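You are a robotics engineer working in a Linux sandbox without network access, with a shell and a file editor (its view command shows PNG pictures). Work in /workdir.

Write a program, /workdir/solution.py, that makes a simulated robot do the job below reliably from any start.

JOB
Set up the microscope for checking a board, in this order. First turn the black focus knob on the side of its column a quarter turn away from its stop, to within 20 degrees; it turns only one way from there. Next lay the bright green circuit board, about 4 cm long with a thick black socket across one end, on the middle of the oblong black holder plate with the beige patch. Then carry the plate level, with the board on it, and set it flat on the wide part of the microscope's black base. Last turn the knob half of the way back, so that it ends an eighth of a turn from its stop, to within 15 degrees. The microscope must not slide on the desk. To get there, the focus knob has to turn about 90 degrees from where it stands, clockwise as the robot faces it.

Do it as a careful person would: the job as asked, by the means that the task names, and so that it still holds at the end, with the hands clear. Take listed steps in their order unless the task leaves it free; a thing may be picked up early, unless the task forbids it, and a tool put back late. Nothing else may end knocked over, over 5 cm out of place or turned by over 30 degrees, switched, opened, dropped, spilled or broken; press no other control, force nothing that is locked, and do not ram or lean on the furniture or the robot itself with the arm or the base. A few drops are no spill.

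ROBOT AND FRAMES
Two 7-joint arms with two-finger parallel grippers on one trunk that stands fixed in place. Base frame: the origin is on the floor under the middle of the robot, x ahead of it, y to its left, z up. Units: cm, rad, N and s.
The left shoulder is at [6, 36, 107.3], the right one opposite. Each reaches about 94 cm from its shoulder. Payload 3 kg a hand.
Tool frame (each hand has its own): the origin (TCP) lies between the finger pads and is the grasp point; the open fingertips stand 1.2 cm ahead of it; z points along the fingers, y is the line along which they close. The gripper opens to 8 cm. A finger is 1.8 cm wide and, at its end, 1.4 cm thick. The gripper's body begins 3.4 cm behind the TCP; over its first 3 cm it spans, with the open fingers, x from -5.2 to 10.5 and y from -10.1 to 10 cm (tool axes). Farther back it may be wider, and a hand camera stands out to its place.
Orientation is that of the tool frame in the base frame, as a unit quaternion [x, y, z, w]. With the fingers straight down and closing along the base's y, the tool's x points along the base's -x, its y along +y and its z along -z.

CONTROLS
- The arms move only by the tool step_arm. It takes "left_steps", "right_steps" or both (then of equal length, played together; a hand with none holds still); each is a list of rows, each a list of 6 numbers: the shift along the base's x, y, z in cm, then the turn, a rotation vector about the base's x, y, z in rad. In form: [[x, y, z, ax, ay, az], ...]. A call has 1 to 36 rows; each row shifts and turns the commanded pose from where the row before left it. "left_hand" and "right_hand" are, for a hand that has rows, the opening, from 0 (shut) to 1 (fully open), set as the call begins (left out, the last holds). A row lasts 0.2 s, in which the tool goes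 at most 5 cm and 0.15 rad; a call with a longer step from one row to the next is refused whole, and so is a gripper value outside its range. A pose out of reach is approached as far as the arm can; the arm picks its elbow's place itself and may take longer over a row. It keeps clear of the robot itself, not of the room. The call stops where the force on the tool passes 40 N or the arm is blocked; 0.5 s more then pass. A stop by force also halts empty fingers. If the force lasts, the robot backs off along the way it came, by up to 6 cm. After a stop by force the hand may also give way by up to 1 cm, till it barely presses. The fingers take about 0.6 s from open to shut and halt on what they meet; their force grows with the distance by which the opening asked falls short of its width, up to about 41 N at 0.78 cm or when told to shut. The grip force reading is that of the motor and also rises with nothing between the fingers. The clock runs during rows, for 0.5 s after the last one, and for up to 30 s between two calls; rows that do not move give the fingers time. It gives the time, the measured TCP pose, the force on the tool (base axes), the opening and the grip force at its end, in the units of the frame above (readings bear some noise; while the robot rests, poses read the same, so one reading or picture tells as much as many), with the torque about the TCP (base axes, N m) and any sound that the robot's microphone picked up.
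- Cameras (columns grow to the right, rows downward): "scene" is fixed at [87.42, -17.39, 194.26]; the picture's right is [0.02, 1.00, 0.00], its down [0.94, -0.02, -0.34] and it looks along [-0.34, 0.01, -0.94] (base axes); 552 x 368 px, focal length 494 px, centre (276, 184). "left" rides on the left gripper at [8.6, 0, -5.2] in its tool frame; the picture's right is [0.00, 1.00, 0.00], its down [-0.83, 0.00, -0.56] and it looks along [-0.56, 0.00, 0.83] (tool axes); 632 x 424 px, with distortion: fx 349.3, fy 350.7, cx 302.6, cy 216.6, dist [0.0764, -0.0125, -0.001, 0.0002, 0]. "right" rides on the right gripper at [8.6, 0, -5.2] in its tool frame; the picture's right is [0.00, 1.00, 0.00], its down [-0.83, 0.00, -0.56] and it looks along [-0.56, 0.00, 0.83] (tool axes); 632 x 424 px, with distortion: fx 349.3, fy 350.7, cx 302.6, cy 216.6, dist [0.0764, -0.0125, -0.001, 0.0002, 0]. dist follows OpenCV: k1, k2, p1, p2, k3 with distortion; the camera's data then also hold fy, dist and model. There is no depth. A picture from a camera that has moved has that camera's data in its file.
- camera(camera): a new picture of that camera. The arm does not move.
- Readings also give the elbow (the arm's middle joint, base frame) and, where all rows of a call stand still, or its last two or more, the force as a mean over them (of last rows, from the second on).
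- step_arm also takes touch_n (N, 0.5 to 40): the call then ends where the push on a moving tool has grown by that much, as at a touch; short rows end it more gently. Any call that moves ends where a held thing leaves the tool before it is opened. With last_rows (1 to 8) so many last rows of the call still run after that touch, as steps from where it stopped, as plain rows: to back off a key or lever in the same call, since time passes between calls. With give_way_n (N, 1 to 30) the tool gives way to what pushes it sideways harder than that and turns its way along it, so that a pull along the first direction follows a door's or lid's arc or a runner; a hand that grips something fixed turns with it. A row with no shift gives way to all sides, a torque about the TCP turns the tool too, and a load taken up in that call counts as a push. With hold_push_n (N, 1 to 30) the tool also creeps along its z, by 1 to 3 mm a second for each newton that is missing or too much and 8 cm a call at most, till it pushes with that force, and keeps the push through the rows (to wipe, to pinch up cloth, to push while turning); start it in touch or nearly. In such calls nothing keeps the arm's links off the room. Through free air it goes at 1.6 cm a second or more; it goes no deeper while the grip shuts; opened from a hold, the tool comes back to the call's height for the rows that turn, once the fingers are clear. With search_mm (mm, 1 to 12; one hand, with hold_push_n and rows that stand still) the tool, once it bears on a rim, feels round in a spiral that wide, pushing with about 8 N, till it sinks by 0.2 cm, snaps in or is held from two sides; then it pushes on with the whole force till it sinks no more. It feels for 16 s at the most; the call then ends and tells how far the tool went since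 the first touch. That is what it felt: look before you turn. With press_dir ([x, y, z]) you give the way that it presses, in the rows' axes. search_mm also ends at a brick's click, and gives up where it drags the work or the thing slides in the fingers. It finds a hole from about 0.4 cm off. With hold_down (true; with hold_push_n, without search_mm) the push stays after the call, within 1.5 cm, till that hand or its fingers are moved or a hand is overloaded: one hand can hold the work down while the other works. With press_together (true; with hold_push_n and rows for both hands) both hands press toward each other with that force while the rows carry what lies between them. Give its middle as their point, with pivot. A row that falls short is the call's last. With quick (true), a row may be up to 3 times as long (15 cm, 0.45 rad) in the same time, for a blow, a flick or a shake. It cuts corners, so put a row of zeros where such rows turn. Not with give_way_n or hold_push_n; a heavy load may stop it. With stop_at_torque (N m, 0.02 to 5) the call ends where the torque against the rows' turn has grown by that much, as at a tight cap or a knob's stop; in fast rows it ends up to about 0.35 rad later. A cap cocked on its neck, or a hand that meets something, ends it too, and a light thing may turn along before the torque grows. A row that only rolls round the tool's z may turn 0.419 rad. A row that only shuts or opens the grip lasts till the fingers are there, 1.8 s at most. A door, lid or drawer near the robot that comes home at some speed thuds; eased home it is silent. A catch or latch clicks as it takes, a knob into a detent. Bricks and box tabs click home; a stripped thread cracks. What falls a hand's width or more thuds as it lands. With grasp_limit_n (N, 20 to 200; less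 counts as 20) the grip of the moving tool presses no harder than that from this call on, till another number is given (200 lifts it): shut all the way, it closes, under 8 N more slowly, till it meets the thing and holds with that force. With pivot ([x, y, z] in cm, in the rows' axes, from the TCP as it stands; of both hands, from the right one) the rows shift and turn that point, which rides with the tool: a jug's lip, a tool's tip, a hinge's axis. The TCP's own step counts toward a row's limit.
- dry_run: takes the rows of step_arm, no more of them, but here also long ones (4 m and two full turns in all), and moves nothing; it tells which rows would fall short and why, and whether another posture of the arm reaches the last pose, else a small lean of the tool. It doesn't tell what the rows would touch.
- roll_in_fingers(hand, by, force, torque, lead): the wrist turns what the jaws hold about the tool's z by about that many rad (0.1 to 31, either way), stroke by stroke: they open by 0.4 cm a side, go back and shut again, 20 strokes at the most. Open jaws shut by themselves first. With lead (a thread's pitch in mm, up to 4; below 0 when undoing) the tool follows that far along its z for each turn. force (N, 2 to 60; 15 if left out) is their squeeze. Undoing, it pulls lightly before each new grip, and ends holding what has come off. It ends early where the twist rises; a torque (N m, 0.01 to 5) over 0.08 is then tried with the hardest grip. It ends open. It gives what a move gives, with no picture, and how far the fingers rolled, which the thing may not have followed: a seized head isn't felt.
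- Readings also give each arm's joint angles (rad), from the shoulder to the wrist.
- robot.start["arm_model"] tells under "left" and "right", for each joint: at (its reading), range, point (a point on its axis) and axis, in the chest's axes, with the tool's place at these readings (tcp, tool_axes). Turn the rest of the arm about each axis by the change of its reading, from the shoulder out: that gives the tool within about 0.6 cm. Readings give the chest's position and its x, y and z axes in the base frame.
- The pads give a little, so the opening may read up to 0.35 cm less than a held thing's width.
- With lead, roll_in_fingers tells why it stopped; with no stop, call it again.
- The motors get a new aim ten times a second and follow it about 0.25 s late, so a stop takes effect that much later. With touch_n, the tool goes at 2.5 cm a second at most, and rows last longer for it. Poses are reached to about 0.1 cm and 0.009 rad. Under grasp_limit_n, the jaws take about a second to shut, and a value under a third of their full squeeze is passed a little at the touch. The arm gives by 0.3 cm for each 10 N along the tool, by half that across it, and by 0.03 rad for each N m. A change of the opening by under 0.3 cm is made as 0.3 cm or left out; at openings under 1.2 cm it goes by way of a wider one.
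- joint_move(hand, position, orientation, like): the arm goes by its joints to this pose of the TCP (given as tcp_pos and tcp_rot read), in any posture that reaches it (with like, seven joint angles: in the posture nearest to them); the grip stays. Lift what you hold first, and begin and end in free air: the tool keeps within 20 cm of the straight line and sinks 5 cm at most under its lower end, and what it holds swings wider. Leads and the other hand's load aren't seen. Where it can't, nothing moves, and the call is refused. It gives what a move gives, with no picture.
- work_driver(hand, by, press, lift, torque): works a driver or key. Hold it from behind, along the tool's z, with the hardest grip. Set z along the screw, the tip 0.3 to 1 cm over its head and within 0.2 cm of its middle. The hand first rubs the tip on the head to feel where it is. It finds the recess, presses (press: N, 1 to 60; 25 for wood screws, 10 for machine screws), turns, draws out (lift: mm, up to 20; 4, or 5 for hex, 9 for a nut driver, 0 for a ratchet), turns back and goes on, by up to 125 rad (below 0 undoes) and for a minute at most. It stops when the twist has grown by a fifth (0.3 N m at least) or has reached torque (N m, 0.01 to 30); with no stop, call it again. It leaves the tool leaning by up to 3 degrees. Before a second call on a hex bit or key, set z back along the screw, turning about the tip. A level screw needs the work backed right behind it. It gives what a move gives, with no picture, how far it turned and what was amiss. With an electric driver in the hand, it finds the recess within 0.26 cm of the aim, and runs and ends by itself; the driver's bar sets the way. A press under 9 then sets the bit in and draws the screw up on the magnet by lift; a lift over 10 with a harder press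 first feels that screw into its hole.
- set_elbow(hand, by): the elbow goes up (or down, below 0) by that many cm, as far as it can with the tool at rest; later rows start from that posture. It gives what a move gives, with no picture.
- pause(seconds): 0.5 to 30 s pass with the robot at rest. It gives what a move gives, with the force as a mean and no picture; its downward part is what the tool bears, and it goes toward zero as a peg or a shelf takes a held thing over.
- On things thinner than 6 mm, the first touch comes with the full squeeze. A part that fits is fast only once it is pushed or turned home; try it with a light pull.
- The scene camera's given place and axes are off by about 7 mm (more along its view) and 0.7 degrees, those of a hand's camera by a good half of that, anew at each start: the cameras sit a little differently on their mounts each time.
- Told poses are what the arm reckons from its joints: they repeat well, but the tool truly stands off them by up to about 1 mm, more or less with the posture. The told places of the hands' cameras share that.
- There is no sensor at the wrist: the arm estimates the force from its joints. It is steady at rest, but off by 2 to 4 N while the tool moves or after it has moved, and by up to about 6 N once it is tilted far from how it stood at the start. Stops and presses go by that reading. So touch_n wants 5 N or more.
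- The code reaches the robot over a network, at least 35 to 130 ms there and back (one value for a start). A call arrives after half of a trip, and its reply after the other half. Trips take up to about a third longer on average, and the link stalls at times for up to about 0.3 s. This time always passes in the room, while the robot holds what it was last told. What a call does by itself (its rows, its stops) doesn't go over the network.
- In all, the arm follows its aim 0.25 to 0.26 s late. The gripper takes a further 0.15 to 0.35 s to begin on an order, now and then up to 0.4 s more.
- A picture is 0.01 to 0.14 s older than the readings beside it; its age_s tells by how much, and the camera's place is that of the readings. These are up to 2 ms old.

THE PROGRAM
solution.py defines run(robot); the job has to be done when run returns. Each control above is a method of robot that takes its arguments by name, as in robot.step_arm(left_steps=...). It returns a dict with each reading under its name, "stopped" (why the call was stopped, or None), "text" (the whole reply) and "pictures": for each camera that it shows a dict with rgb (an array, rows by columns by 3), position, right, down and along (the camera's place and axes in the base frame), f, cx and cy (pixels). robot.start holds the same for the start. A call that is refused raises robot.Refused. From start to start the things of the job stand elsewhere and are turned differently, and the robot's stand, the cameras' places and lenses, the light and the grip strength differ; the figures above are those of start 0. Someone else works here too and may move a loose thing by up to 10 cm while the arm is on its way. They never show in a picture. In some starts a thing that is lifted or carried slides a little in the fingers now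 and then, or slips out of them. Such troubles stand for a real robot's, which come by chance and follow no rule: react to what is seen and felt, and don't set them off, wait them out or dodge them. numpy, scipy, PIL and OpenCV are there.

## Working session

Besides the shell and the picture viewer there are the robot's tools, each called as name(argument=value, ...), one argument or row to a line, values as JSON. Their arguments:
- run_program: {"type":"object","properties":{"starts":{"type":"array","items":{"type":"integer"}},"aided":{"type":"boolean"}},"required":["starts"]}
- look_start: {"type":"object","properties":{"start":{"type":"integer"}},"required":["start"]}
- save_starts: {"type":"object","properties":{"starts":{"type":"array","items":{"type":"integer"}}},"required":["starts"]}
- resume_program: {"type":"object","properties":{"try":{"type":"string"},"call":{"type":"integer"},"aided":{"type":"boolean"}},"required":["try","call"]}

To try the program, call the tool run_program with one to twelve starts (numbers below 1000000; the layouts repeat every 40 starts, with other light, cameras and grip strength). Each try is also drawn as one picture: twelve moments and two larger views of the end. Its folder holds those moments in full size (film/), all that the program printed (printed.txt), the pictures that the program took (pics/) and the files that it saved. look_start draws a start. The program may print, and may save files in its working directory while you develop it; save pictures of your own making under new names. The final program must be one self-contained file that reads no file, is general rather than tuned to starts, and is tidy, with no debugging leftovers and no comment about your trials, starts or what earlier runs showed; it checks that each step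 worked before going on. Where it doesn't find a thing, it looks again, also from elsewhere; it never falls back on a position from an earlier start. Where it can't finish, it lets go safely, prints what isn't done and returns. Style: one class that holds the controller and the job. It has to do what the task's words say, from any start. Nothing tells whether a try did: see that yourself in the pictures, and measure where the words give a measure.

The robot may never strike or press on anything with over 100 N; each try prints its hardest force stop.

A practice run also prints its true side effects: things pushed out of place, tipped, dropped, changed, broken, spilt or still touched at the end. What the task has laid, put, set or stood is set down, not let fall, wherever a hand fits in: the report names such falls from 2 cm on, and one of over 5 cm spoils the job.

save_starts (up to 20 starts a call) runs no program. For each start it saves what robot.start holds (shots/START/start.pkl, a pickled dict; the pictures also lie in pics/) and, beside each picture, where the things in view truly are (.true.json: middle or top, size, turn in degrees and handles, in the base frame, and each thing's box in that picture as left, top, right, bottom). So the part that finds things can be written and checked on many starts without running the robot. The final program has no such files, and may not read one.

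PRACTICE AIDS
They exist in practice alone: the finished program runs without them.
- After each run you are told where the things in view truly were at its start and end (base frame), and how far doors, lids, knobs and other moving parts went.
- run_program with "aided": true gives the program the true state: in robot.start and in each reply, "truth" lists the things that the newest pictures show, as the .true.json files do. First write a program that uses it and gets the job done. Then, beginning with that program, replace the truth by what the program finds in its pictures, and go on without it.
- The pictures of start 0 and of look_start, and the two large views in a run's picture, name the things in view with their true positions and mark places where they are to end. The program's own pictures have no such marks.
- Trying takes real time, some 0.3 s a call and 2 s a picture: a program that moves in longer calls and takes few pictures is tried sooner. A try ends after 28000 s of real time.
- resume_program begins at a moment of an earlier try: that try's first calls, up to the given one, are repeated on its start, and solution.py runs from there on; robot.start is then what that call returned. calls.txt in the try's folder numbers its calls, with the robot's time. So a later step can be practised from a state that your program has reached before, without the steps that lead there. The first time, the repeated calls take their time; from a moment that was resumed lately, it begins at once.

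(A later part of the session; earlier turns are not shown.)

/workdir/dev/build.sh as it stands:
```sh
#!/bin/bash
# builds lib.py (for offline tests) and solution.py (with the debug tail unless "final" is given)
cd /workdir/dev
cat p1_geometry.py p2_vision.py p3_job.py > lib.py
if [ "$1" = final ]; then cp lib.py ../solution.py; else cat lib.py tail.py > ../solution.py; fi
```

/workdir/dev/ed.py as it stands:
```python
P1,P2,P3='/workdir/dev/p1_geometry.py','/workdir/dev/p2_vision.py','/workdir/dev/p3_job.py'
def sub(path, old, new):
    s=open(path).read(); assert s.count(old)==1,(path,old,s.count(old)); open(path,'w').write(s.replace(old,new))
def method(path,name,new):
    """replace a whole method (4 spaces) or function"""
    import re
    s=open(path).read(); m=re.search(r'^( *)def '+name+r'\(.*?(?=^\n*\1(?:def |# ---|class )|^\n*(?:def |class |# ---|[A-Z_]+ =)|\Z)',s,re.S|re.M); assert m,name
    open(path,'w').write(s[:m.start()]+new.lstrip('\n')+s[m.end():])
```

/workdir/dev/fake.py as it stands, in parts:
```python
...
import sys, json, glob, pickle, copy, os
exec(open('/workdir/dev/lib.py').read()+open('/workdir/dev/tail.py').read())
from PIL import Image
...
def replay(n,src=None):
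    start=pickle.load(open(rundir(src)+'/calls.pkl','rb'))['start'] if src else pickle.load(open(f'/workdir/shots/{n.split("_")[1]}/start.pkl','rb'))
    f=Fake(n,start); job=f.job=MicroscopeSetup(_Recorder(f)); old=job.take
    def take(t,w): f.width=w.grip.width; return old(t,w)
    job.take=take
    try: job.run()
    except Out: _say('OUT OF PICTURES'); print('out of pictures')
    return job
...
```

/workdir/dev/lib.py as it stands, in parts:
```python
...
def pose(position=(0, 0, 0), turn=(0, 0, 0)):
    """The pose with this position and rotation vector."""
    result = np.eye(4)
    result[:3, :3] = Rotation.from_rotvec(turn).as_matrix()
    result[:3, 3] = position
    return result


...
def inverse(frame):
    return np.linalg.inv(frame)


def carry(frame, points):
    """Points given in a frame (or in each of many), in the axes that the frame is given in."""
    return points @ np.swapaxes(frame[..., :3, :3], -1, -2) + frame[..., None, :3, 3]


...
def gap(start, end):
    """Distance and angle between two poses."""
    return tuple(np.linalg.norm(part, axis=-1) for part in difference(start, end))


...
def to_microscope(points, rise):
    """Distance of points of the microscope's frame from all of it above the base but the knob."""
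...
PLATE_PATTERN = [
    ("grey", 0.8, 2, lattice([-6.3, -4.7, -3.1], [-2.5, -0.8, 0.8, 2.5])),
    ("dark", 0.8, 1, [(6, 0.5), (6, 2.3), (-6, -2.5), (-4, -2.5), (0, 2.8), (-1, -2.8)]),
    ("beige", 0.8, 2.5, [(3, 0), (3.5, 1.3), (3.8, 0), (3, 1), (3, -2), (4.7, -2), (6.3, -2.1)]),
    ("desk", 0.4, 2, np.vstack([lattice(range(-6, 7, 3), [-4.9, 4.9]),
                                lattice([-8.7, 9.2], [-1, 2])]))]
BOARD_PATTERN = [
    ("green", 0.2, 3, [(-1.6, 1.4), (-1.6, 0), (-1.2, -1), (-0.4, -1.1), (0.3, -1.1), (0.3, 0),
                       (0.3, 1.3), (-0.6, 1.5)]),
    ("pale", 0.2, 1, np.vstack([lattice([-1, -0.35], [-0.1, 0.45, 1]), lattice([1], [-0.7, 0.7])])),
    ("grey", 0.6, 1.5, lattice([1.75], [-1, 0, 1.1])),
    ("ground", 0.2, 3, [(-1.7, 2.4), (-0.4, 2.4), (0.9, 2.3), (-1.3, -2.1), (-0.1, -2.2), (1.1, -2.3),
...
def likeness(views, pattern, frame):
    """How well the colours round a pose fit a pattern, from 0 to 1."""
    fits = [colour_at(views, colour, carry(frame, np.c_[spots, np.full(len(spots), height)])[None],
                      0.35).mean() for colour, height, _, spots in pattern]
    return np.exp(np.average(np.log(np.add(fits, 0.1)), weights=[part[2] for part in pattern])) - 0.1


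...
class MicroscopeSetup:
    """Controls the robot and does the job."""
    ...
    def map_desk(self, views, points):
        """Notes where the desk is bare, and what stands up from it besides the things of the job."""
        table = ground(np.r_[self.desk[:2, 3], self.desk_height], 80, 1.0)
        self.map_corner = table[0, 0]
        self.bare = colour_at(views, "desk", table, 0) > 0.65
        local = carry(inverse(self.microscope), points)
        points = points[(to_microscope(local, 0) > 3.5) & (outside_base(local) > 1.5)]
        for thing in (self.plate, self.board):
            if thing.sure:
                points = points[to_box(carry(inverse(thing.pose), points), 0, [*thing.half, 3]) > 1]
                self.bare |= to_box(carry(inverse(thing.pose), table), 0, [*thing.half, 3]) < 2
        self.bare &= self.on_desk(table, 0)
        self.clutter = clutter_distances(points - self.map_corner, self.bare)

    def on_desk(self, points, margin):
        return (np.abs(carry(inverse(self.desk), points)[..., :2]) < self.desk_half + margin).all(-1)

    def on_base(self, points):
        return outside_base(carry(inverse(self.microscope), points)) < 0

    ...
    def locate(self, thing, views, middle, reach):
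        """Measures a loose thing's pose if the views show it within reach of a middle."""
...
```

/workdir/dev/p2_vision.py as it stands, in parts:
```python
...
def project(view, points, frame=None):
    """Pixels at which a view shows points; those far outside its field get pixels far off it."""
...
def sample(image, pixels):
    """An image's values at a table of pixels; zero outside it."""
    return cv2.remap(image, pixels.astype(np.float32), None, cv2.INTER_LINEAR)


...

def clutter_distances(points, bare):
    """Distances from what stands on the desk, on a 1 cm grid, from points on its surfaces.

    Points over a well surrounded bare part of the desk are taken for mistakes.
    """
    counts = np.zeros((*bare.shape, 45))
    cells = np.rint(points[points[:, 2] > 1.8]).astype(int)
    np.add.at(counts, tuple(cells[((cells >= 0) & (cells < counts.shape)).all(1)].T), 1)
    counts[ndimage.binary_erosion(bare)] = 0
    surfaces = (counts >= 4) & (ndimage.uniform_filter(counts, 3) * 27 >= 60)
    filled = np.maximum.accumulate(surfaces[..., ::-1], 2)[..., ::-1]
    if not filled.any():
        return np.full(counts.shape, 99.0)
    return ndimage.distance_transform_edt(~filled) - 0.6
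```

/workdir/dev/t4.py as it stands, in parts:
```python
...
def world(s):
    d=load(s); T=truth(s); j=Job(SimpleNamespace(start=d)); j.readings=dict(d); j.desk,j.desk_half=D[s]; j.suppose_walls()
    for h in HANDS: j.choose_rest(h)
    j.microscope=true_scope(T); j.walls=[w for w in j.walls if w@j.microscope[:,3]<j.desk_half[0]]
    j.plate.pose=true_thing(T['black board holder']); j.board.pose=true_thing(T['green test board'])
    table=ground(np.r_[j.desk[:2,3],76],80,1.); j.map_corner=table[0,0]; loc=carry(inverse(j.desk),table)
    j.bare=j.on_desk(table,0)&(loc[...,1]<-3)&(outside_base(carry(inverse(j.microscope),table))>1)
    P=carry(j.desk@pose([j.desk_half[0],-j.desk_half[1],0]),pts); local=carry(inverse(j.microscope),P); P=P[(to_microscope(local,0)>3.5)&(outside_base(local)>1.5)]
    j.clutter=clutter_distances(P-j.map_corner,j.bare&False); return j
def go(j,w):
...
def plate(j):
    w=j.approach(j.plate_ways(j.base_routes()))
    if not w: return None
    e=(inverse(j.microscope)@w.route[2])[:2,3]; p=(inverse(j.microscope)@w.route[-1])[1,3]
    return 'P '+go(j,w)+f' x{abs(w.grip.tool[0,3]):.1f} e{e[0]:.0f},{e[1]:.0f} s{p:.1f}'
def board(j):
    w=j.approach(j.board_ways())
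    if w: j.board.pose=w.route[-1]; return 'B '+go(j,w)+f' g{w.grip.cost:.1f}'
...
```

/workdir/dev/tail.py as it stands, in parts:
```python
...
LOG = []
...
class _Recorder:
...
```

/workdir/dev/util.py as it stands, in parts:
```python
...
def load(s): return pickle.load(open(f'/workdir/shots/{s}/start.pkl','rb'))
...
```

View /tmp/maps.png

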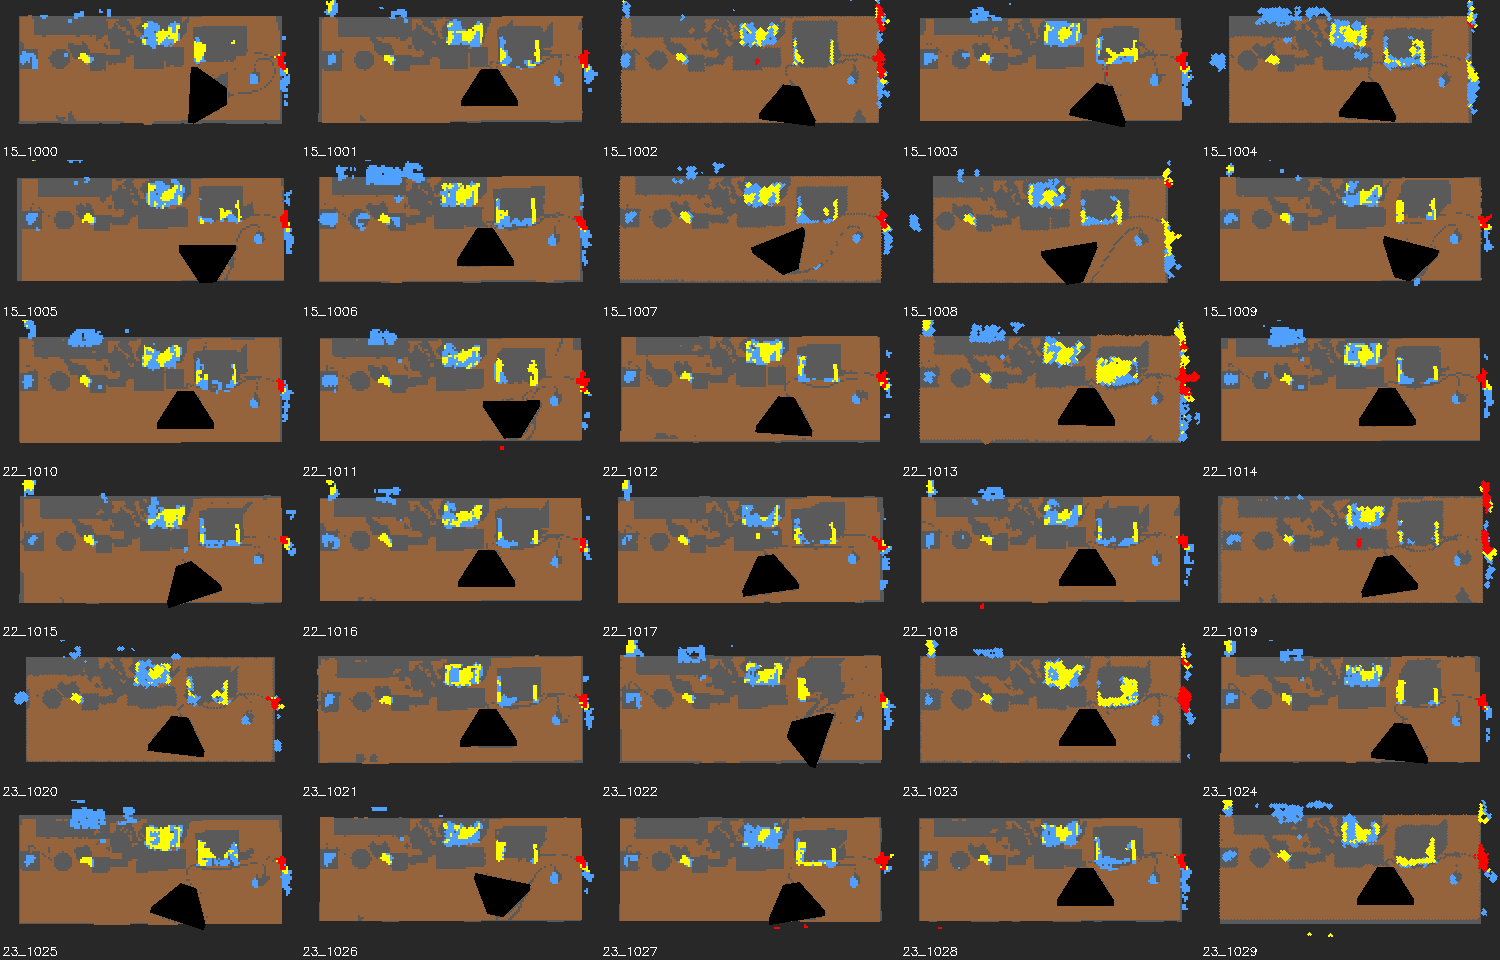

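```bash
cd /workdir/dev && cat ed.py && grep -n "^def colour_at" -A14 p2_vision.py && grep -n "^def sample" -A10 p2_vision.py && grep -n "^def project" -A16 p2_vision.py && grep -n "^def likeness" -A16 p2_vision.py && grep -n "^def fit_shape" -A50 p2_vision.py
```

```text
P1,P2,P3='/workdir/dev/p1_geometry.py','/workdir/dev/p2_vision.py','/workdir/dev/p3_job.py'
def sub(path, old, new):
    s=open(path).read(); assert s.count(old)==1,(path,old,s.count(old)); open(path,'w').write(s.replace(old,new))
def method(path,name,new):
    """replace a whole method (4 spaces) or function"""
    import re
    s=open(path).read(); m=re.search(r'^( *)def '+name+r'\(.*?(?=^\n*\1(?:def |# ---|class )|^\n*(?:def |class |# ---|[A-Z_]+ =)|\Z)',s,re.S|re.M); assert m,name
    open(path,'w').write(s[:m.start()]+new.lstrip('\n')+s[m.end():])
187:def colour_at(views, colour, points, unseen):
188-    """The mean fit of a colour at a table of points, over the views that show them."""
189-    total, count = 0.3 * unseen, 0.3
190-    for view in views:
191-        pixels = project(view, points)
192-        shown = sample(view.open, pixels)
193-        total, count = total + shown * sample(view.colours[colour], pixels), count + shown
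194-    return total / count
195-
196-
197-def match_pattern(views, pattern, middle, reach, cell):
198-    """Poses within reach of a middle that look like a pattern, the most alike first."""
199-    border = int(max(np.hypot(*np.transpose(part[3])).max() for part in pattern) / cell) + 2
200-    points = ground(middle, reach + border * cell, cell)
201-    size = len(points) - 2 * border
161:def sample(image, pixels):
162-    """An image's values at a table of pixels; zero outside it."""
163-    return cv2.remap(image, pixels.astype(np.float32), None, cv2.INTER_LINEAR)
164-
165-
166-def altered(record, **changes):
167-    return SimpleNamespace(**{**vars(record), **changes})
168-
169-
170-def without(view, bodies):
171-    """A view with convex bodies, each given by its corners, taken out of what it shows."""
147:def project(view, points, frame=None):
148-    """Pixels at which a view shows points; those far outside its field get pixels far off it."""
149-    frame = view.frame if frame is None else frame
150-    seen = (points - frame[:3, 3]) @ frame[:3, :3]
151-    depth = np.maximum(seen[..., 2], 0.5)
152-    x, y = seen[..., 0] / depth, seen[..., 1] / depth
153-    k1, k2, p1, p2, k3 = view.dist
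154-    square = np.minimum(x * x + y * y, 3)
155-    scale = 1 + square * (k1 + square * (k2 + square * k3))
156-    pixels = np.stack([x * scale + 2 * p1 * x * y + p2 * (square + 2 * x * x),
157-                       y * scale + 2 * p2 * x * y + p1 * (square + 2 * y * y)], -1)
158-    return np.where(seen[..., 2:] > 0.5, np.clip(pixels, -9, 9) * view.focal + view.centre, -9999)
159-
160-
161-def sample(image, pixels):
162-    """An image's values at a table of pixels; zero outside it."""
163-    return cv2.remap(image, pixels.astype(np.float32), None, cv2.INTER_LINEAR)
219:def likeness(views, pattern, frame):
220-    """How well the colours round a pose fit a pattern, from 0 to 1."""
221-    fits = [colour_at(views, colour, carry(frame, np.c_[spots, np.full(len(spots), height)])[None],
222-                      0.35).mean() for colour, height, _, spots in pattern]
223-    return np.exp(np.average(np.log(np.add(fits, 0.1)), weights=[part[2] for part in pattern])) - 0.1
224-
225-
226-def first_hit(part, eye, rays):
227-    """How far rays from an eye go before they meet a part."""
228-    slope = rays @ part.planes[:, :3].T
229-    length = -(part.planes[:, :3] @ eye + part.planes[:, 3]) / np.where(slope == 0, 1e-9, slope)
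230-    enter = np.where(slope < 0, length, 0).max(1)
231-    return np.where(enter < np.where(slope >= 0, length, np.inf).min(1), enter, np.inf)
232-
233-
234-def outline(parts, eye, rise, focal):
235-    """Points on the outlines of a thing's parts that an eye in its frame can see.
307:def fit_shape(parts, start, rise, doubt, views, reaches):
308-    """Fits a thing's pose and its head's rise to views, each of which may be off by its own doubt.
309-
310-    doubt is the spread of the first guess: shift and turn in the thing's axes, and rise.
311-    Edges are sought as far off as the reaches say, one for each round.
312-    Gives the pose, the rise and the share of the outline in view that lies on an edge.
313-    """
314-    prior = np.diag(np.r_[np.array(doubt, float) ** -2, np.zeros(6 * len(views))])
315-    for k, view in enumerate(views):
316-        prior[7 + 6 * k:13 + 6 * k, 7 + 6 * k:13 + 6 * k] = np.linalg.inv(view.doubt)
317-    values = np.zeros(len(prior))
318-    for distance in reaches:
319-        matrix, gradient, expected, met = prior.copy(), prior @ values, 20, 0
320-        for k, view in enumerate(views):
321-            own = np.r_[:7, 7 + 6 * k:13 + 6 * k]
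322-
323-            def camera(v):
324-                return inverse(moved(start, v)) @ moved(view.frame, v[7:])
325-
326-            frame = camera(values[own])
327-            points, along, out, rises, contrast = outline(parts, frame[:3, 3], rise + values[6],
328-                                                          view.focal[0])
329-            if not len(points):
330-                continue
331-            points, lifts = points + rise * rises[:, None] * Z, rises[:, None] * Z
332-            reach = np.clip(round(distance * view.focal[0]
333-                                  / np.linalg.norm(points.mean(0) - frame[:3, 3])), 2.5, 24)
334-            placed = points + values[6] * lifts
335-            edges, normals, found = find_edges(view, frame, placed, along, out, contrast, reach)
336-
337-            def misses(v):
338-                pixels = project(view, points + v[6] * lifts, camera(v))
339-                return ((pixels - edges) * normals).sum(1)[found]
340-
341-            square, slope, miss = linearised(misses, values[own], reach)
342-            matrix[np.ix_(own, own)] += square
343-            gradient[own] += slope
344-            expected += (sample(view.open, project(view, placed, frame)[None]) > 0.99).sum()
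345-            met += (np.abs(miss) < 1.3).sum()
346-        values -= np.linalg.solve(matrix, gradient)
347-    return moved(start, values), rise + values[6], met / expected
348-
349-
350-def fit_mount(views, mount):
351-    """A hand camera's true pose in the tool's frame and its doubt, from the open fingers' pads."""
352-    shares = np.linspace(0, 1, 9)[:, None]
353-    points = np.vstack([start + shares * (end - start) for start, end, _ in PAD_EDGES])
354-    along = np.repeat(unit(PAD_EDGES[:, 1] - PAD_EDGES[:, 0]), len(shares), 0)
355-    points, along, out = (np.vstack([side, side * [1, -1, 1]]) for side in (
356-        points + FULL_OPENING / 2 * Y, along, np.repeat(PAD_EDGES[:, 2], len(shares), 0)))
357-    shades = [np.log(view.smooth.mean(2) + 20) for view in views]
```

```bash
cd /workdir/dev && python3 - <<'EOF'
from ed import *
method(P2,'clutter_distances','''
def clutter_distances(points, empty):
    """Distances from what stands on the desk, on a 1 cm grid, from points on its surfaces.

    Points in cells that are known to be empty are taken for mistakes.
    """
    counts = np.zeros(empty.shape)
    cells = np.rint(points[points[:, 2] > 1.8]).astype(int)
    np.add.at(counts, tuple(cells[((cells >= 0) & (cells < counts.shape)).all(1)].T), 1)
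    counts[empty] = 0
    surfaces = (counts >= 4) & (ndimage.uniform_filter(counts, 3) * 27 >= 60)
    filled = np.maximum.accumulate(surfaces[..., ::-1], 2)[..., ::-1]
    if not filled.any():
        return np.full(counts.shape, 99.0)
    return ndimage.distance_transform_edt(~filled) - 0.6
''')
sub(P3,'''        self.clutter = clutter_distances(points - self.map_corner, self.bare)
''','''        self.clutter = clutter_distances(points - self.map_corner, self.empty_space(views, table))

    def empty_space(self, views, table):
        """Cells over a table of points that lie before the desk, over bare desk or in line with it."""
        cells = table.reshape(-1, 1, 3) + np.arange(45)[:, None] * Z
        empty = carry(inverse(self.desk), cells)[..., 1] < 2 - self.desk_half[1]
        empty |= ndimage.binary_erosion(self.bare).reshape(-1, 1)
        for view in views:
            desk = cv2.erode(view.open * view.colours["desk"], np.ones((11, 11)))
            empty |= sample(desk, project(view, cells)) > 0.7
        return empty.reshape(*self.bare.shape, -1)
''')
EOF
sed -i 's/j.bare&False)/np.zeros((*j.bare.shape,45),bool))/' t4.py; tail -5 p2_vision.py; ./build.sh && time python3 t22.py >/dev/null
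```

```text
    surfaces = (counts >= 4) & (ndimage.uniform_filter(counts, 3) * 27 >= 60)
    filled = np.maximum.accumulate(surfaces[..., ::-1], 2)[..., ::-1]
    if not filled.any():
        return np.full(counts.shape, 99.0)
    return ndimage.distance_transform_edt(~filled) - 0.6
real	0m24.616s
user	0m27.636s
sys	0m3.361s
```

View /tmp/maps.png

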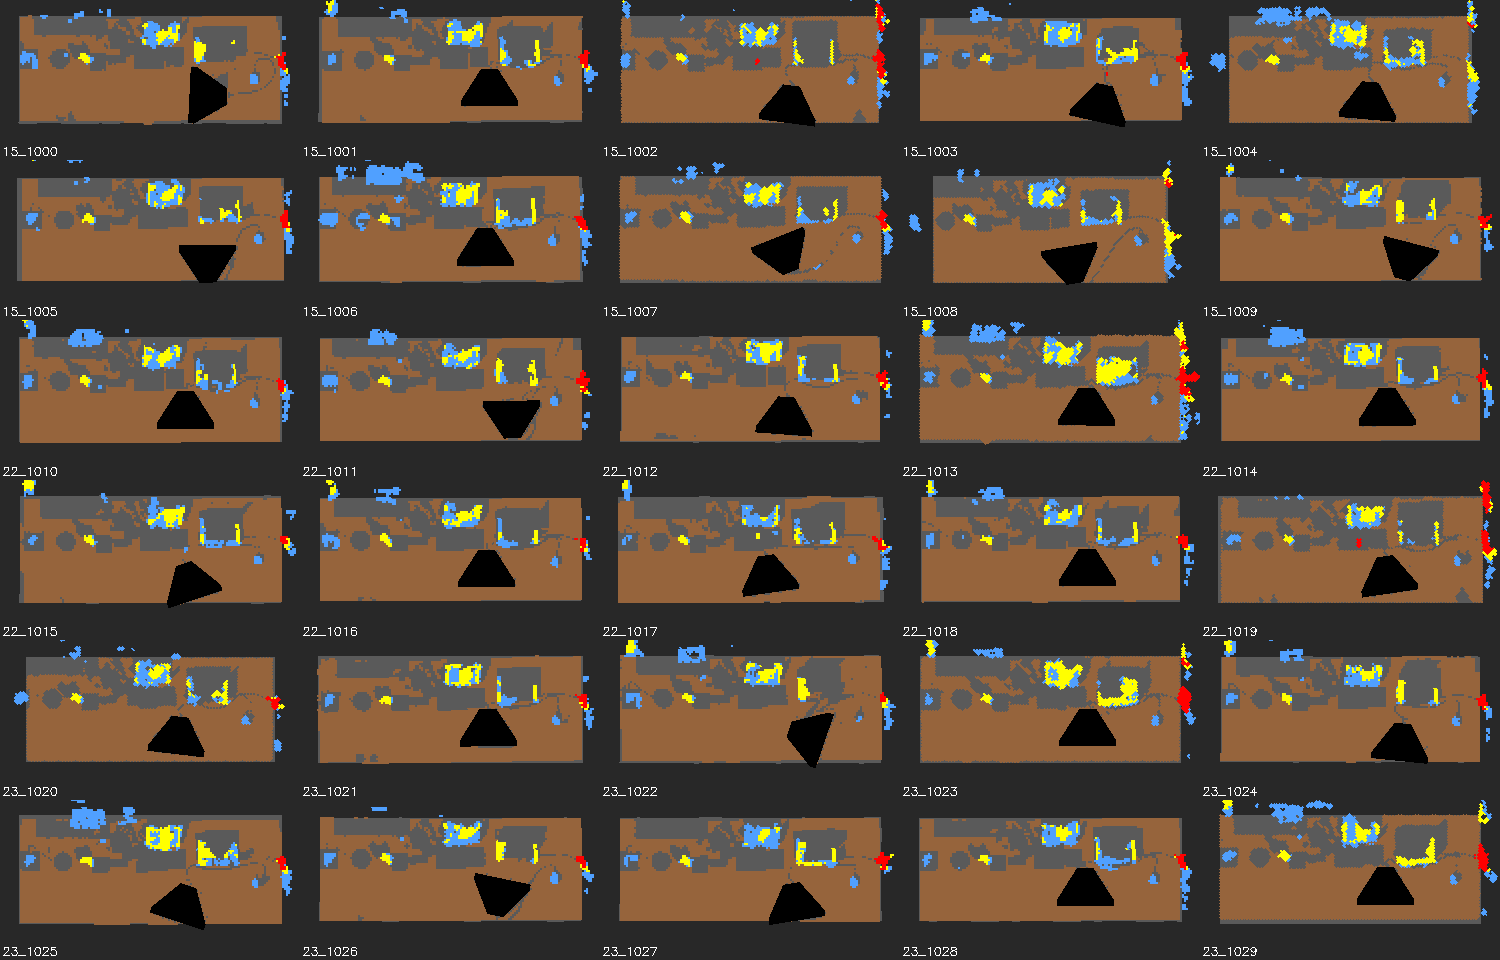

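```bash
cd /workdir/dev && cat > t23.py <<'EOF'
import sys; sys.argv=['x']
exec(open('/workdir/dev/fake.py').read().split("if __name__")[0])
b=pickle.load(open('/workdir/shots/0/start.pkl','rb'))
rows=[]
for f in sorted(glob.glob('/tmp/surv/*.pkl')):
    d=pickle.load(open(f,'rb')); j=MicroscopeSetup(SimpleNamespace(start=b))
    j.desk,j.desk_half,j.desk_height,j.microscope=d['desk'],d['half'],d['h'],d['scope']
    j.plate.pose,j.plate.sure=d['plate']; j.board.pose,j.board.sure=d['board']
    def clutter_distances(points,empty):
        counts = np.zeros(empty.shape)
        cells = np.rint(points[points[:, 2] > 1.8]).astype(int)
        np.add.at(counts, tuple(cells[((cells >= 0) & (cells < counts.shape)).all(1)].T), 1)
        counts[ndimage.binary_erosion(j.bare)] = 0
        S = (counts >= 4) & (ndimage.uniform_filter(counts, 3) * 27 >= 60)
        L,n=ndimage.label(ndimage.binary_dilation(S,np.ones((3,3,3))),np.ones((3,3,3)))
        for k in range(1,n+1):
            c=np.argwhere((L==k)&S); loc=carry(inverse(j.desk),c.mean(0)+j.map_corner)[0]; x=j.desk_half[0]-loc[0]; y=loc[1]+j.desk_half[1]
            if c[:,2].max()>=6 and y<50 and x>3 and len(c)<26: rows.append((len(c),os.path.basename(f)[3:-4],round(x),round(y),c[:,2].min(),c[:,2].max(),int(counts[(L==k)&S].sum())))
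    j.empty_space=lambda v,t: np.zeros((*j.bare.shape,45),bool)
    j.map_desk(d['views'],d['points'].astype(float))
for r in sorted(rows): print('n=%d %s x%d y%d z%d-%d p%d'%r,end=' | ')
EOF
python3 t23.py
```

```text
n=3 1000 x24 y40 z6-6 p36 | n=3 1028 x122 y-3 z14-15 p58 | n=4 1003 x37 y23 z20-22 p57 | n=4 1027 x38 y-2 z25-26 p173 | n=4 1027 x52 y-3 z17-18 p138 | n=4 1029 x75 y-6 z11-12 p80 | n=4 1029 x86 y-5 z8-9 p58 | n=5 1018 x99 y-2 z23-23 p246 | n=6 1002 x61 y31 z23-24 p119 | n=6 1011 x40 y-4 z17-18 p159 | n=10 1017 x63 y33 z9-11 p100 | n=10 1019 x62 y30 z23-24 p190 | n=22 1021 x24 y34 z4-6 p370 | 
```

```bash
cd /workdir/dev && python3 - <<'EOF'
from ed import *
method(P2,'clutter_distances','''
def clutter_distances(points, empty):
    """Distances from what stands on the desk, on a 1 cm grid, from points on its surfaces.

    Points over places that are known to be empty, and specks in mid-air, are taken for mistakes.
    """
    counts = np.zeros((*empty.shape, 45))
    cells = np.rint(points[points[:, 2] > 1.8]).astype(int)
    np.add.at(counts, tuple(cells[((cells >= 0) & (cells < counts.shape)).all(1)].T), 1)
    counts[empty] = 0
    surfaces = (counts >= 4) & (ndimage.uniform_filter(counts, 3) * 27 >= 60)
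    patches = surfaces * ndimage.label(ndimage.maximum_filter(surfaces, 3))[0]
    surfaces[..., 7:] &= np.bincount(patches.ravel())[patches[..., 7:]] > 15
    filled = np.maximum.accumulate(surfaces[..., ::-1], 2)[..., ::-1]
    if not filled.any():
        return np.full(counts.shape, 99.0)
    return ndimage.distance_transform_edt(~filled) - 0.6
''')
s=open(P3).read()
a=s.index("        self.clutter = clutter_distances(points - self.map_corner, self.empty_space"); b=s.index("    def on_desk(")
s=s[:a]+'''        before = carry(inverse(self.desk), table)[..., 1] < 2 - self.desk_half[1]
        self.clutter = clutter_distances(points - self.map_corner,
                                         before | ndimage.binary_erosion(self.bare))

'''+s[b:]
s=s.replace("to_microscope(local, 0) > 3.5","to_microscope(local, self.rise) > 3.5")
open(P3,'w').write(s)
EOF
sed -i 's/np.zeros((\*j.bare.shape,45),bool))/j.bare\&False)/' t4.py; ./build.sh && python3 t22.py >/dev/null
cat > t24.py <<'EOF'
"""replays unaided tries with the code that ran them; stores the last look after the plate was set down"""
import sys; names=sys.argv[1:]; sys.argv=['x']
exec(open('/workdir/dev/fake.py').read().split("if __name__")[0].replace('dev/lib.py','dev/final_022.py'))
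os.makedirs('/tmp/last',exist_ok=True)
old=MicroscopeSetup.locate; calls=[]
def loc(self,thing,views,middle,reach):
    calls.append(dict(name=thing.name,views=views,middle=middle,reach=reach,plate=self.plate.pose,board=self.board.pose,scope=self.microscope,rise=self.rise,desk=self.desk,half=self.desk_half,h=self.desk_height))
    r=old(self,thing,views,middle,reach); calls[-1].update(result=thing.pose,sure=r); return r
MicroscopeSetup.locate=loc
for n in names:
    LOG.clear(); calls.clear()
    try: j=replay(n)
    except Exception as e: print(n,'error',repr(e)); continue
    off=[l for l in LOG if '!!' in l]
    keep=[c for c in calls if c['plate'] is not None and j.on_base(c['plate'][:3,3])[0]]
    pickle.dump(keep,open(f'/tmp/last/{n}.pkl','wb')); open(f'/tmp/last/{n}.txt','w').write('\n'.join(LOG))
    print(n,len(keep),[o[22:] for o in off[:2]],flush=True)
EOF
export OMP_NUM_THREADS=1; (timeout 560 python3 t24.py 23_10{20..29} > /tmp/a.txt 2>&1 & timeout 560 python3 t24.py 22_10{10..19} > /tmp/b.txt 2>&1; wait); cat /tmp/a.txt /tmp/b.txt | grep -v "^The\|^out\|^Not" | cut -c1-120
```

```text
23_1020 2 []
23_1021 2 []
23_1022 2 [' 0.3 0.26 /044_right.png']
23_1023 2 [' 5.9 0.01 /140_right.png', ' 12.0 0.01 /144_right.png']
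23_1024 2 []
23_1025 2 []
23_1026 2 [' 0.2 0.26 /038_right.png']
23_1027 0 []
23_1028 2 [' 0.1 0.26 /037_right.png']
23_1029 2 []
22_1010 2 []
22_1011 2 []
22_1012 2 []
22_1013 2 []
22_1014 2 [' 2.4 1.57 s/079_left.png', ' 2.4 1.57 s/089_left.png']
22_1015 2 [' 0.1 0.26 s/145_left.png']
22_1016 0 [' 30.5 2.99 s/095_left.png', ' 28.3 2.24 s/102_left.png']
22_1017 2 []
22_1018 2 []
22_1019 2 []
```

View /tmp/maps.png

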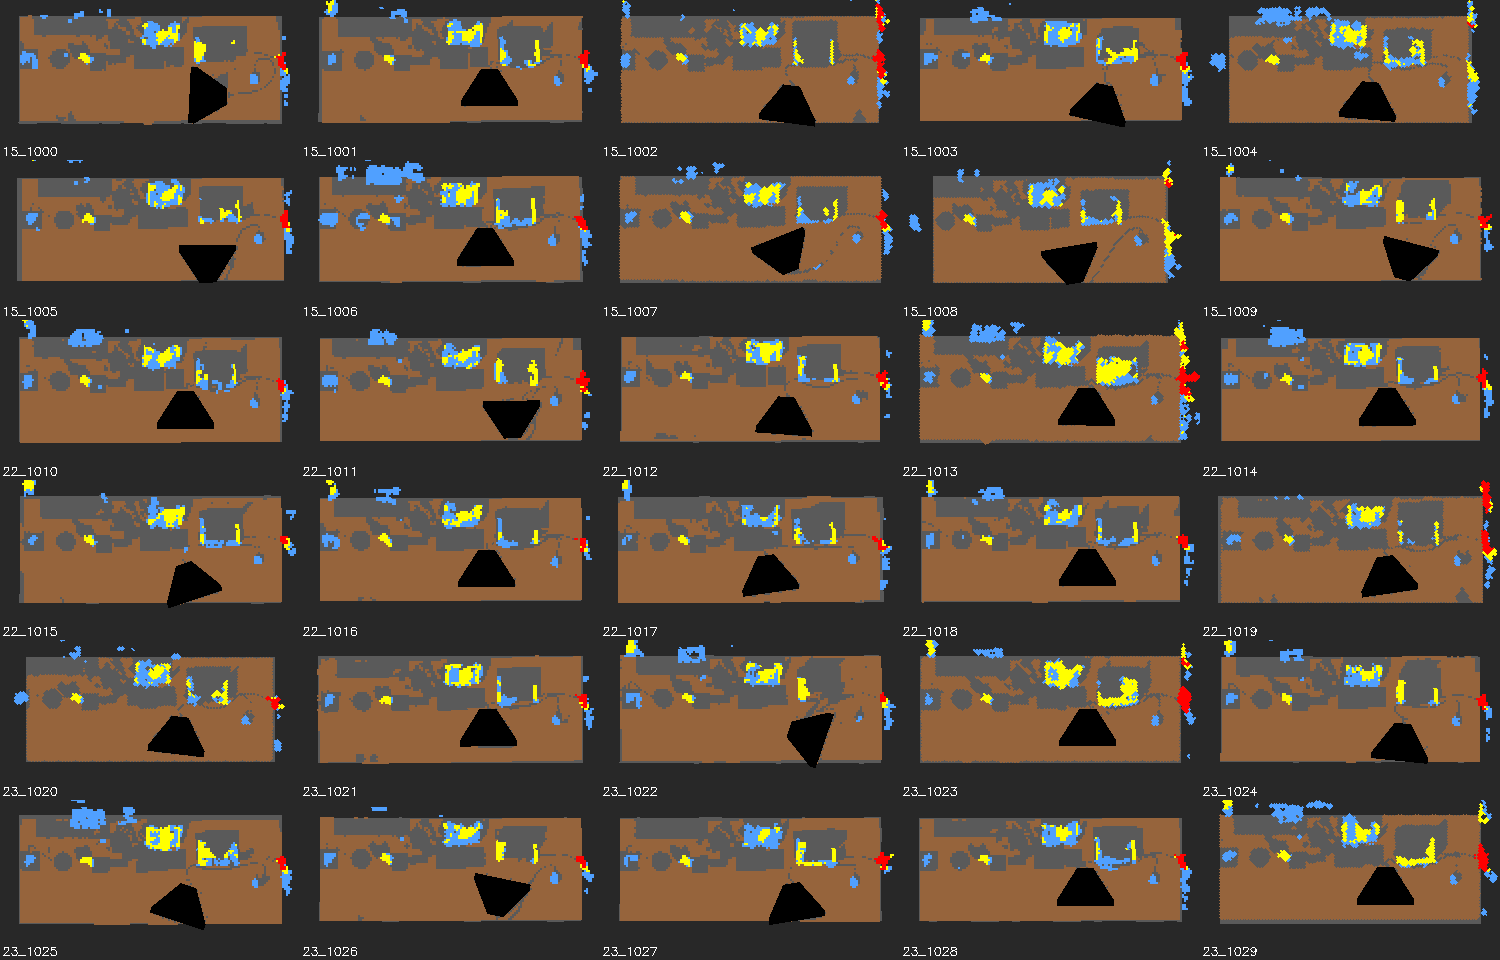

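```bash
cd /workdir/dev && ls -l --time-style=full-iso /tmp/maps.png lib.py && grep -n "patches = surfaces" lib.py; cat > t25.py <<'EOF'
import sys; sys.argv=['x']
exec(open('/workdir/dev/fake.py').read().split("if __name__")[0])
b=pickle.load(open('/workdir/shots/0/start.pkl','rb'))
for f in sorted(glob.glob('/tmp/surv/*.pkl')):
    d=pickle.load(open(f,'rb')); j=MicroscopeSetup(SimpleNamespace(start=b))
    j.desk,j.desk_half,j.desk_height,j.microscope=d['desk'],d['half'],d['h'],d['scope']
    j.plate.pose,j.plate.sure=d['plate']; j.board.pose,j.board.sure=d['board']
    j.map_desk(d['views'],d['points'].astype(float))
    H=(j.clutter<0).sum(2); ij=np.argwhere(H>0); loc=carry(inverse(j.desk),np.c_[ij,0*ij[:,0]]+j.map_corner); x=j.desk_half[0]-loc[:,0]; y=loc[:,1]+j.desk_half[1]; h=H[tuple(ij.T)]
    mid=(x>5)&(x<80)&(y<35); pump=(x>85)&(x<110)&(y<40)
    print(os.path.basename(f)[3:-4],'tallest near the microscope',h[mid].max(),'pump',h[pump].max(),end=' | ')
EOF
python3 t25.py
```

```text
-rw-r--r-- 1 agent agent 73880 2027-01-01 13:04:34.800435953 +0000 /tmp/maps.png
-rw-r--r-- 1 agent agent 82314 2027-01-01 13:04:24.452768916 +0000 lib.py
746:    patches = surfaces * ndimage.label(ndimage.maximum_filter(surfaces, 3))[0]
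1000 tallest near the microscope 8 pump 10 | 1001 tallest near the microscope 8 pump 9 | 1002 tallest near the microscope 8 pump 9 | 1003 tallest near the microscope 10 pump 9 | 1004 tallest near the microscope 9 pump 9 | 1005 tallest near the microscope 8 pump 9 | 1006 tallest near the microscope 8 pump 11 | 1007 tallest near the microscope 8 pump 9 | 1008 tallest near the microscope 8 pump 9 | 1009 tallest near the microscope 8 pump 9 | 1010 tallest near the microscope 8 pump 10 | 1011 tallest near the microscope 9 pump 10 | 1012 tallest near the microscope 8 pump 9 | 1013 tallest near the microscope 8 pump 10 | 1014 tallest near the microscope 7 pump 10 | 1015 tallest near the microscope 7 pump 9 | 1016 tallest near the microscope 8 pump 9 | 1017 tallest near the microscope 15 pump 9 | 1018 tallest near the microscope 7 pump 10 | 1019 tallest near the microscope 7 pump 10 | 1020 tallest near the microscope 8 pump 10 | 1021 tallest near the microscope 7 pump 9 | 1022 tallest near the microscope 8 pump 10 | 1023 tallest near the microscope 8 pump 10 | 1024 tallest near the microscope 8 pump 10 | 1025 tallest near the microscope 8 pump 10 | 1026 tallest near the microscope 8 pump 10 | 1027 tallest near the microscope 9 pump 11 | 1028 tallest near the microscope 7 pump 9 | 1029 tallest near the microscope 9 pump 9 | 
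```

```bash
cd /workdir/dev && sed -i 's#/tmp/maps.png#/tmp/maps_b.png#' t22.py && python3 t22.py > /dev/null; cmp /tmp/maps.png /tmp/maps_b.png && echo same; cat > t26.py <<'EOF'
"""last look: the fit at the expected pose against its best rival, with the expectation jittered"""
import sys; sys.argv=['x']
exec(open('/workdir/dev/fake.py').read().split("if __name__")[0])
b=pickle.load(open('/workdir/shots/0/start.pkl','rb')); rng=np.random.default_rng(0)
got=[]; f0=fit_shape
def fit_shape(parts,start,rise,doubt,views,reaches):
    r=f0(parts,start,rise,doubt,views,reaches); got.append((r[0],r[2],likeness(views,PLATE_PATTERN if len(parts)==4 else BOARD_PATTERN,r[0]))); return r
for f in sorted(glob.glob('/tmp/last/*.pkl')):
    out=os.path.basename(f)[3:-4]
    for c in pickle.load(open(f,'rb')):
        j=MicroscopeSetup(_Recorder(SimpleNamespace(start=b,Refused=Out))); j.microscope,j.rise,j.desk,j.desk_half,j.desk_height=c['scope'],c['rise'],c['desk'],c['half'],c['h']
        th=j.plate if 'plate' in c['name'] else j.board; true=[]; riv=[]; ok=''
        for k in range(4):
            j.plate.pose,j.board.pose=c['plate'],c['board']; E=th.pose; th.pose=E@pose([*rng.normal(0,.15,2),0],rng.normal(0,.01)*Z); got.clear()
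            s=j.locate(th,c['views'],th.pose[:3,3],c['reach']); near=lambda P: np.less(gap(P,E),(1.5,.2)).all()
            ok+='?' if not s else '+' if near(th.pose) else 'X'
            true.append(max([(g[1],g[2]) for g in got if near(g[0])],key=sum,default=(0,0))); riv+=[(g[1],g[2]) for g in got if not near(g[0]) and g[1]>.2]
        out+=' | %s %s true %.2f+%.2f rival %.2f+%.2f'%(c['name'][-5:],ok,*min(true),*max(riv,key=sum,default=(0,0)))
    print(out,flush=True)
EOF
OMP_NUM_THREADS=1 python3 t26.py
```

```text
same
1010 | plate ++++ true 0.43+0.85 rival 0.20+0.55 | board ++++ true 0.56+0.81 rival 0.33+0.69
1011 | plate ++++ true 0.41+0.83 rival 0.21+0.70 | board ++++ true 0.44+0.73 rival 0.30+0.69
1012 | plate ++++ true 0.44+0.82 rival 0.22+0.46 | board ++++ true 0.51+0.81 rival 0.41+0.66
1013 | plate ++++ true 0.53+0.84 rival 0.24+0.56 | board ++++ true 0.58+0.80 rival 0.36+0.69
1014 | plate ++++ true 0.32+0.85 rival 0.25+0.53 | board ++++ true 0.46+0.72 rival 0.29+0.67
1015 | plate ++++ true 0.36+0.82 rival 0.23+0.59 | board ++++ true 0.45+0.73 rival 0.30+0.67
1016
1017 | plate ++++ true 0.39+0.85 rival 0.00+0.00 | board ++++ true 0.52+0.70 rival 0.37+0.67
1018 | plate ++++ true 0.39+0.77 rival 0.34+0.61 | board ++++ true 0.47+0.69 rival 0.42+0.60
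1019 | plate ++++ true 0.35+0.85 rival 0.22+0.52 | board ++++ true 0.55+0.66 rival 0.38+0.60
1020 | plate ++++ true 0.43+0.84 rival 0.25+0.49 | board ++++ true 0.54+0.79 rival 0.27+0.70
1021 | plate ++++ true 0.35+0.82 rival 0.00+0.00 | board ++++ true 0.43+0.72 rival 0.21+0.68
1022 | plate ++++ true 0.29+0.67 rival 0.31+0.70 | board ++++ true 0.43+0.56 rival 0.35+0.49
1023 | plate ++++ true 0.37+0.85 rival 0.26+0.69 | board ++++ true 0.52+0.64 rival 0.35+0.65
1024 | plate ++++ true 0.48+0.84 rival 0.20+0.58 | board ++++ true 0.53+0.80 rival 0.32+0.71
1025 | plate ++++ true 0.45+0.77 rival 0.21+0.55 | board ++++ true 0.74+0.62 rival 0.43+0.65
1026 | plate ++++ true 0.37+0.74 rival 0.24+0.70 | board ++++ true 0.76+0.65 rival 0.37+0.67
1027
1028 | plate ++++ true 0.37+0.81 rival 0.30+0.73 | board ++++ true 0.47+0.72 rival 0.36+0.57
1029 | plate ++++ true 0.36+0.85 rival 0.29+0.72 | board ++++ true 0.51+0.64 rival 0.39+0.58
```

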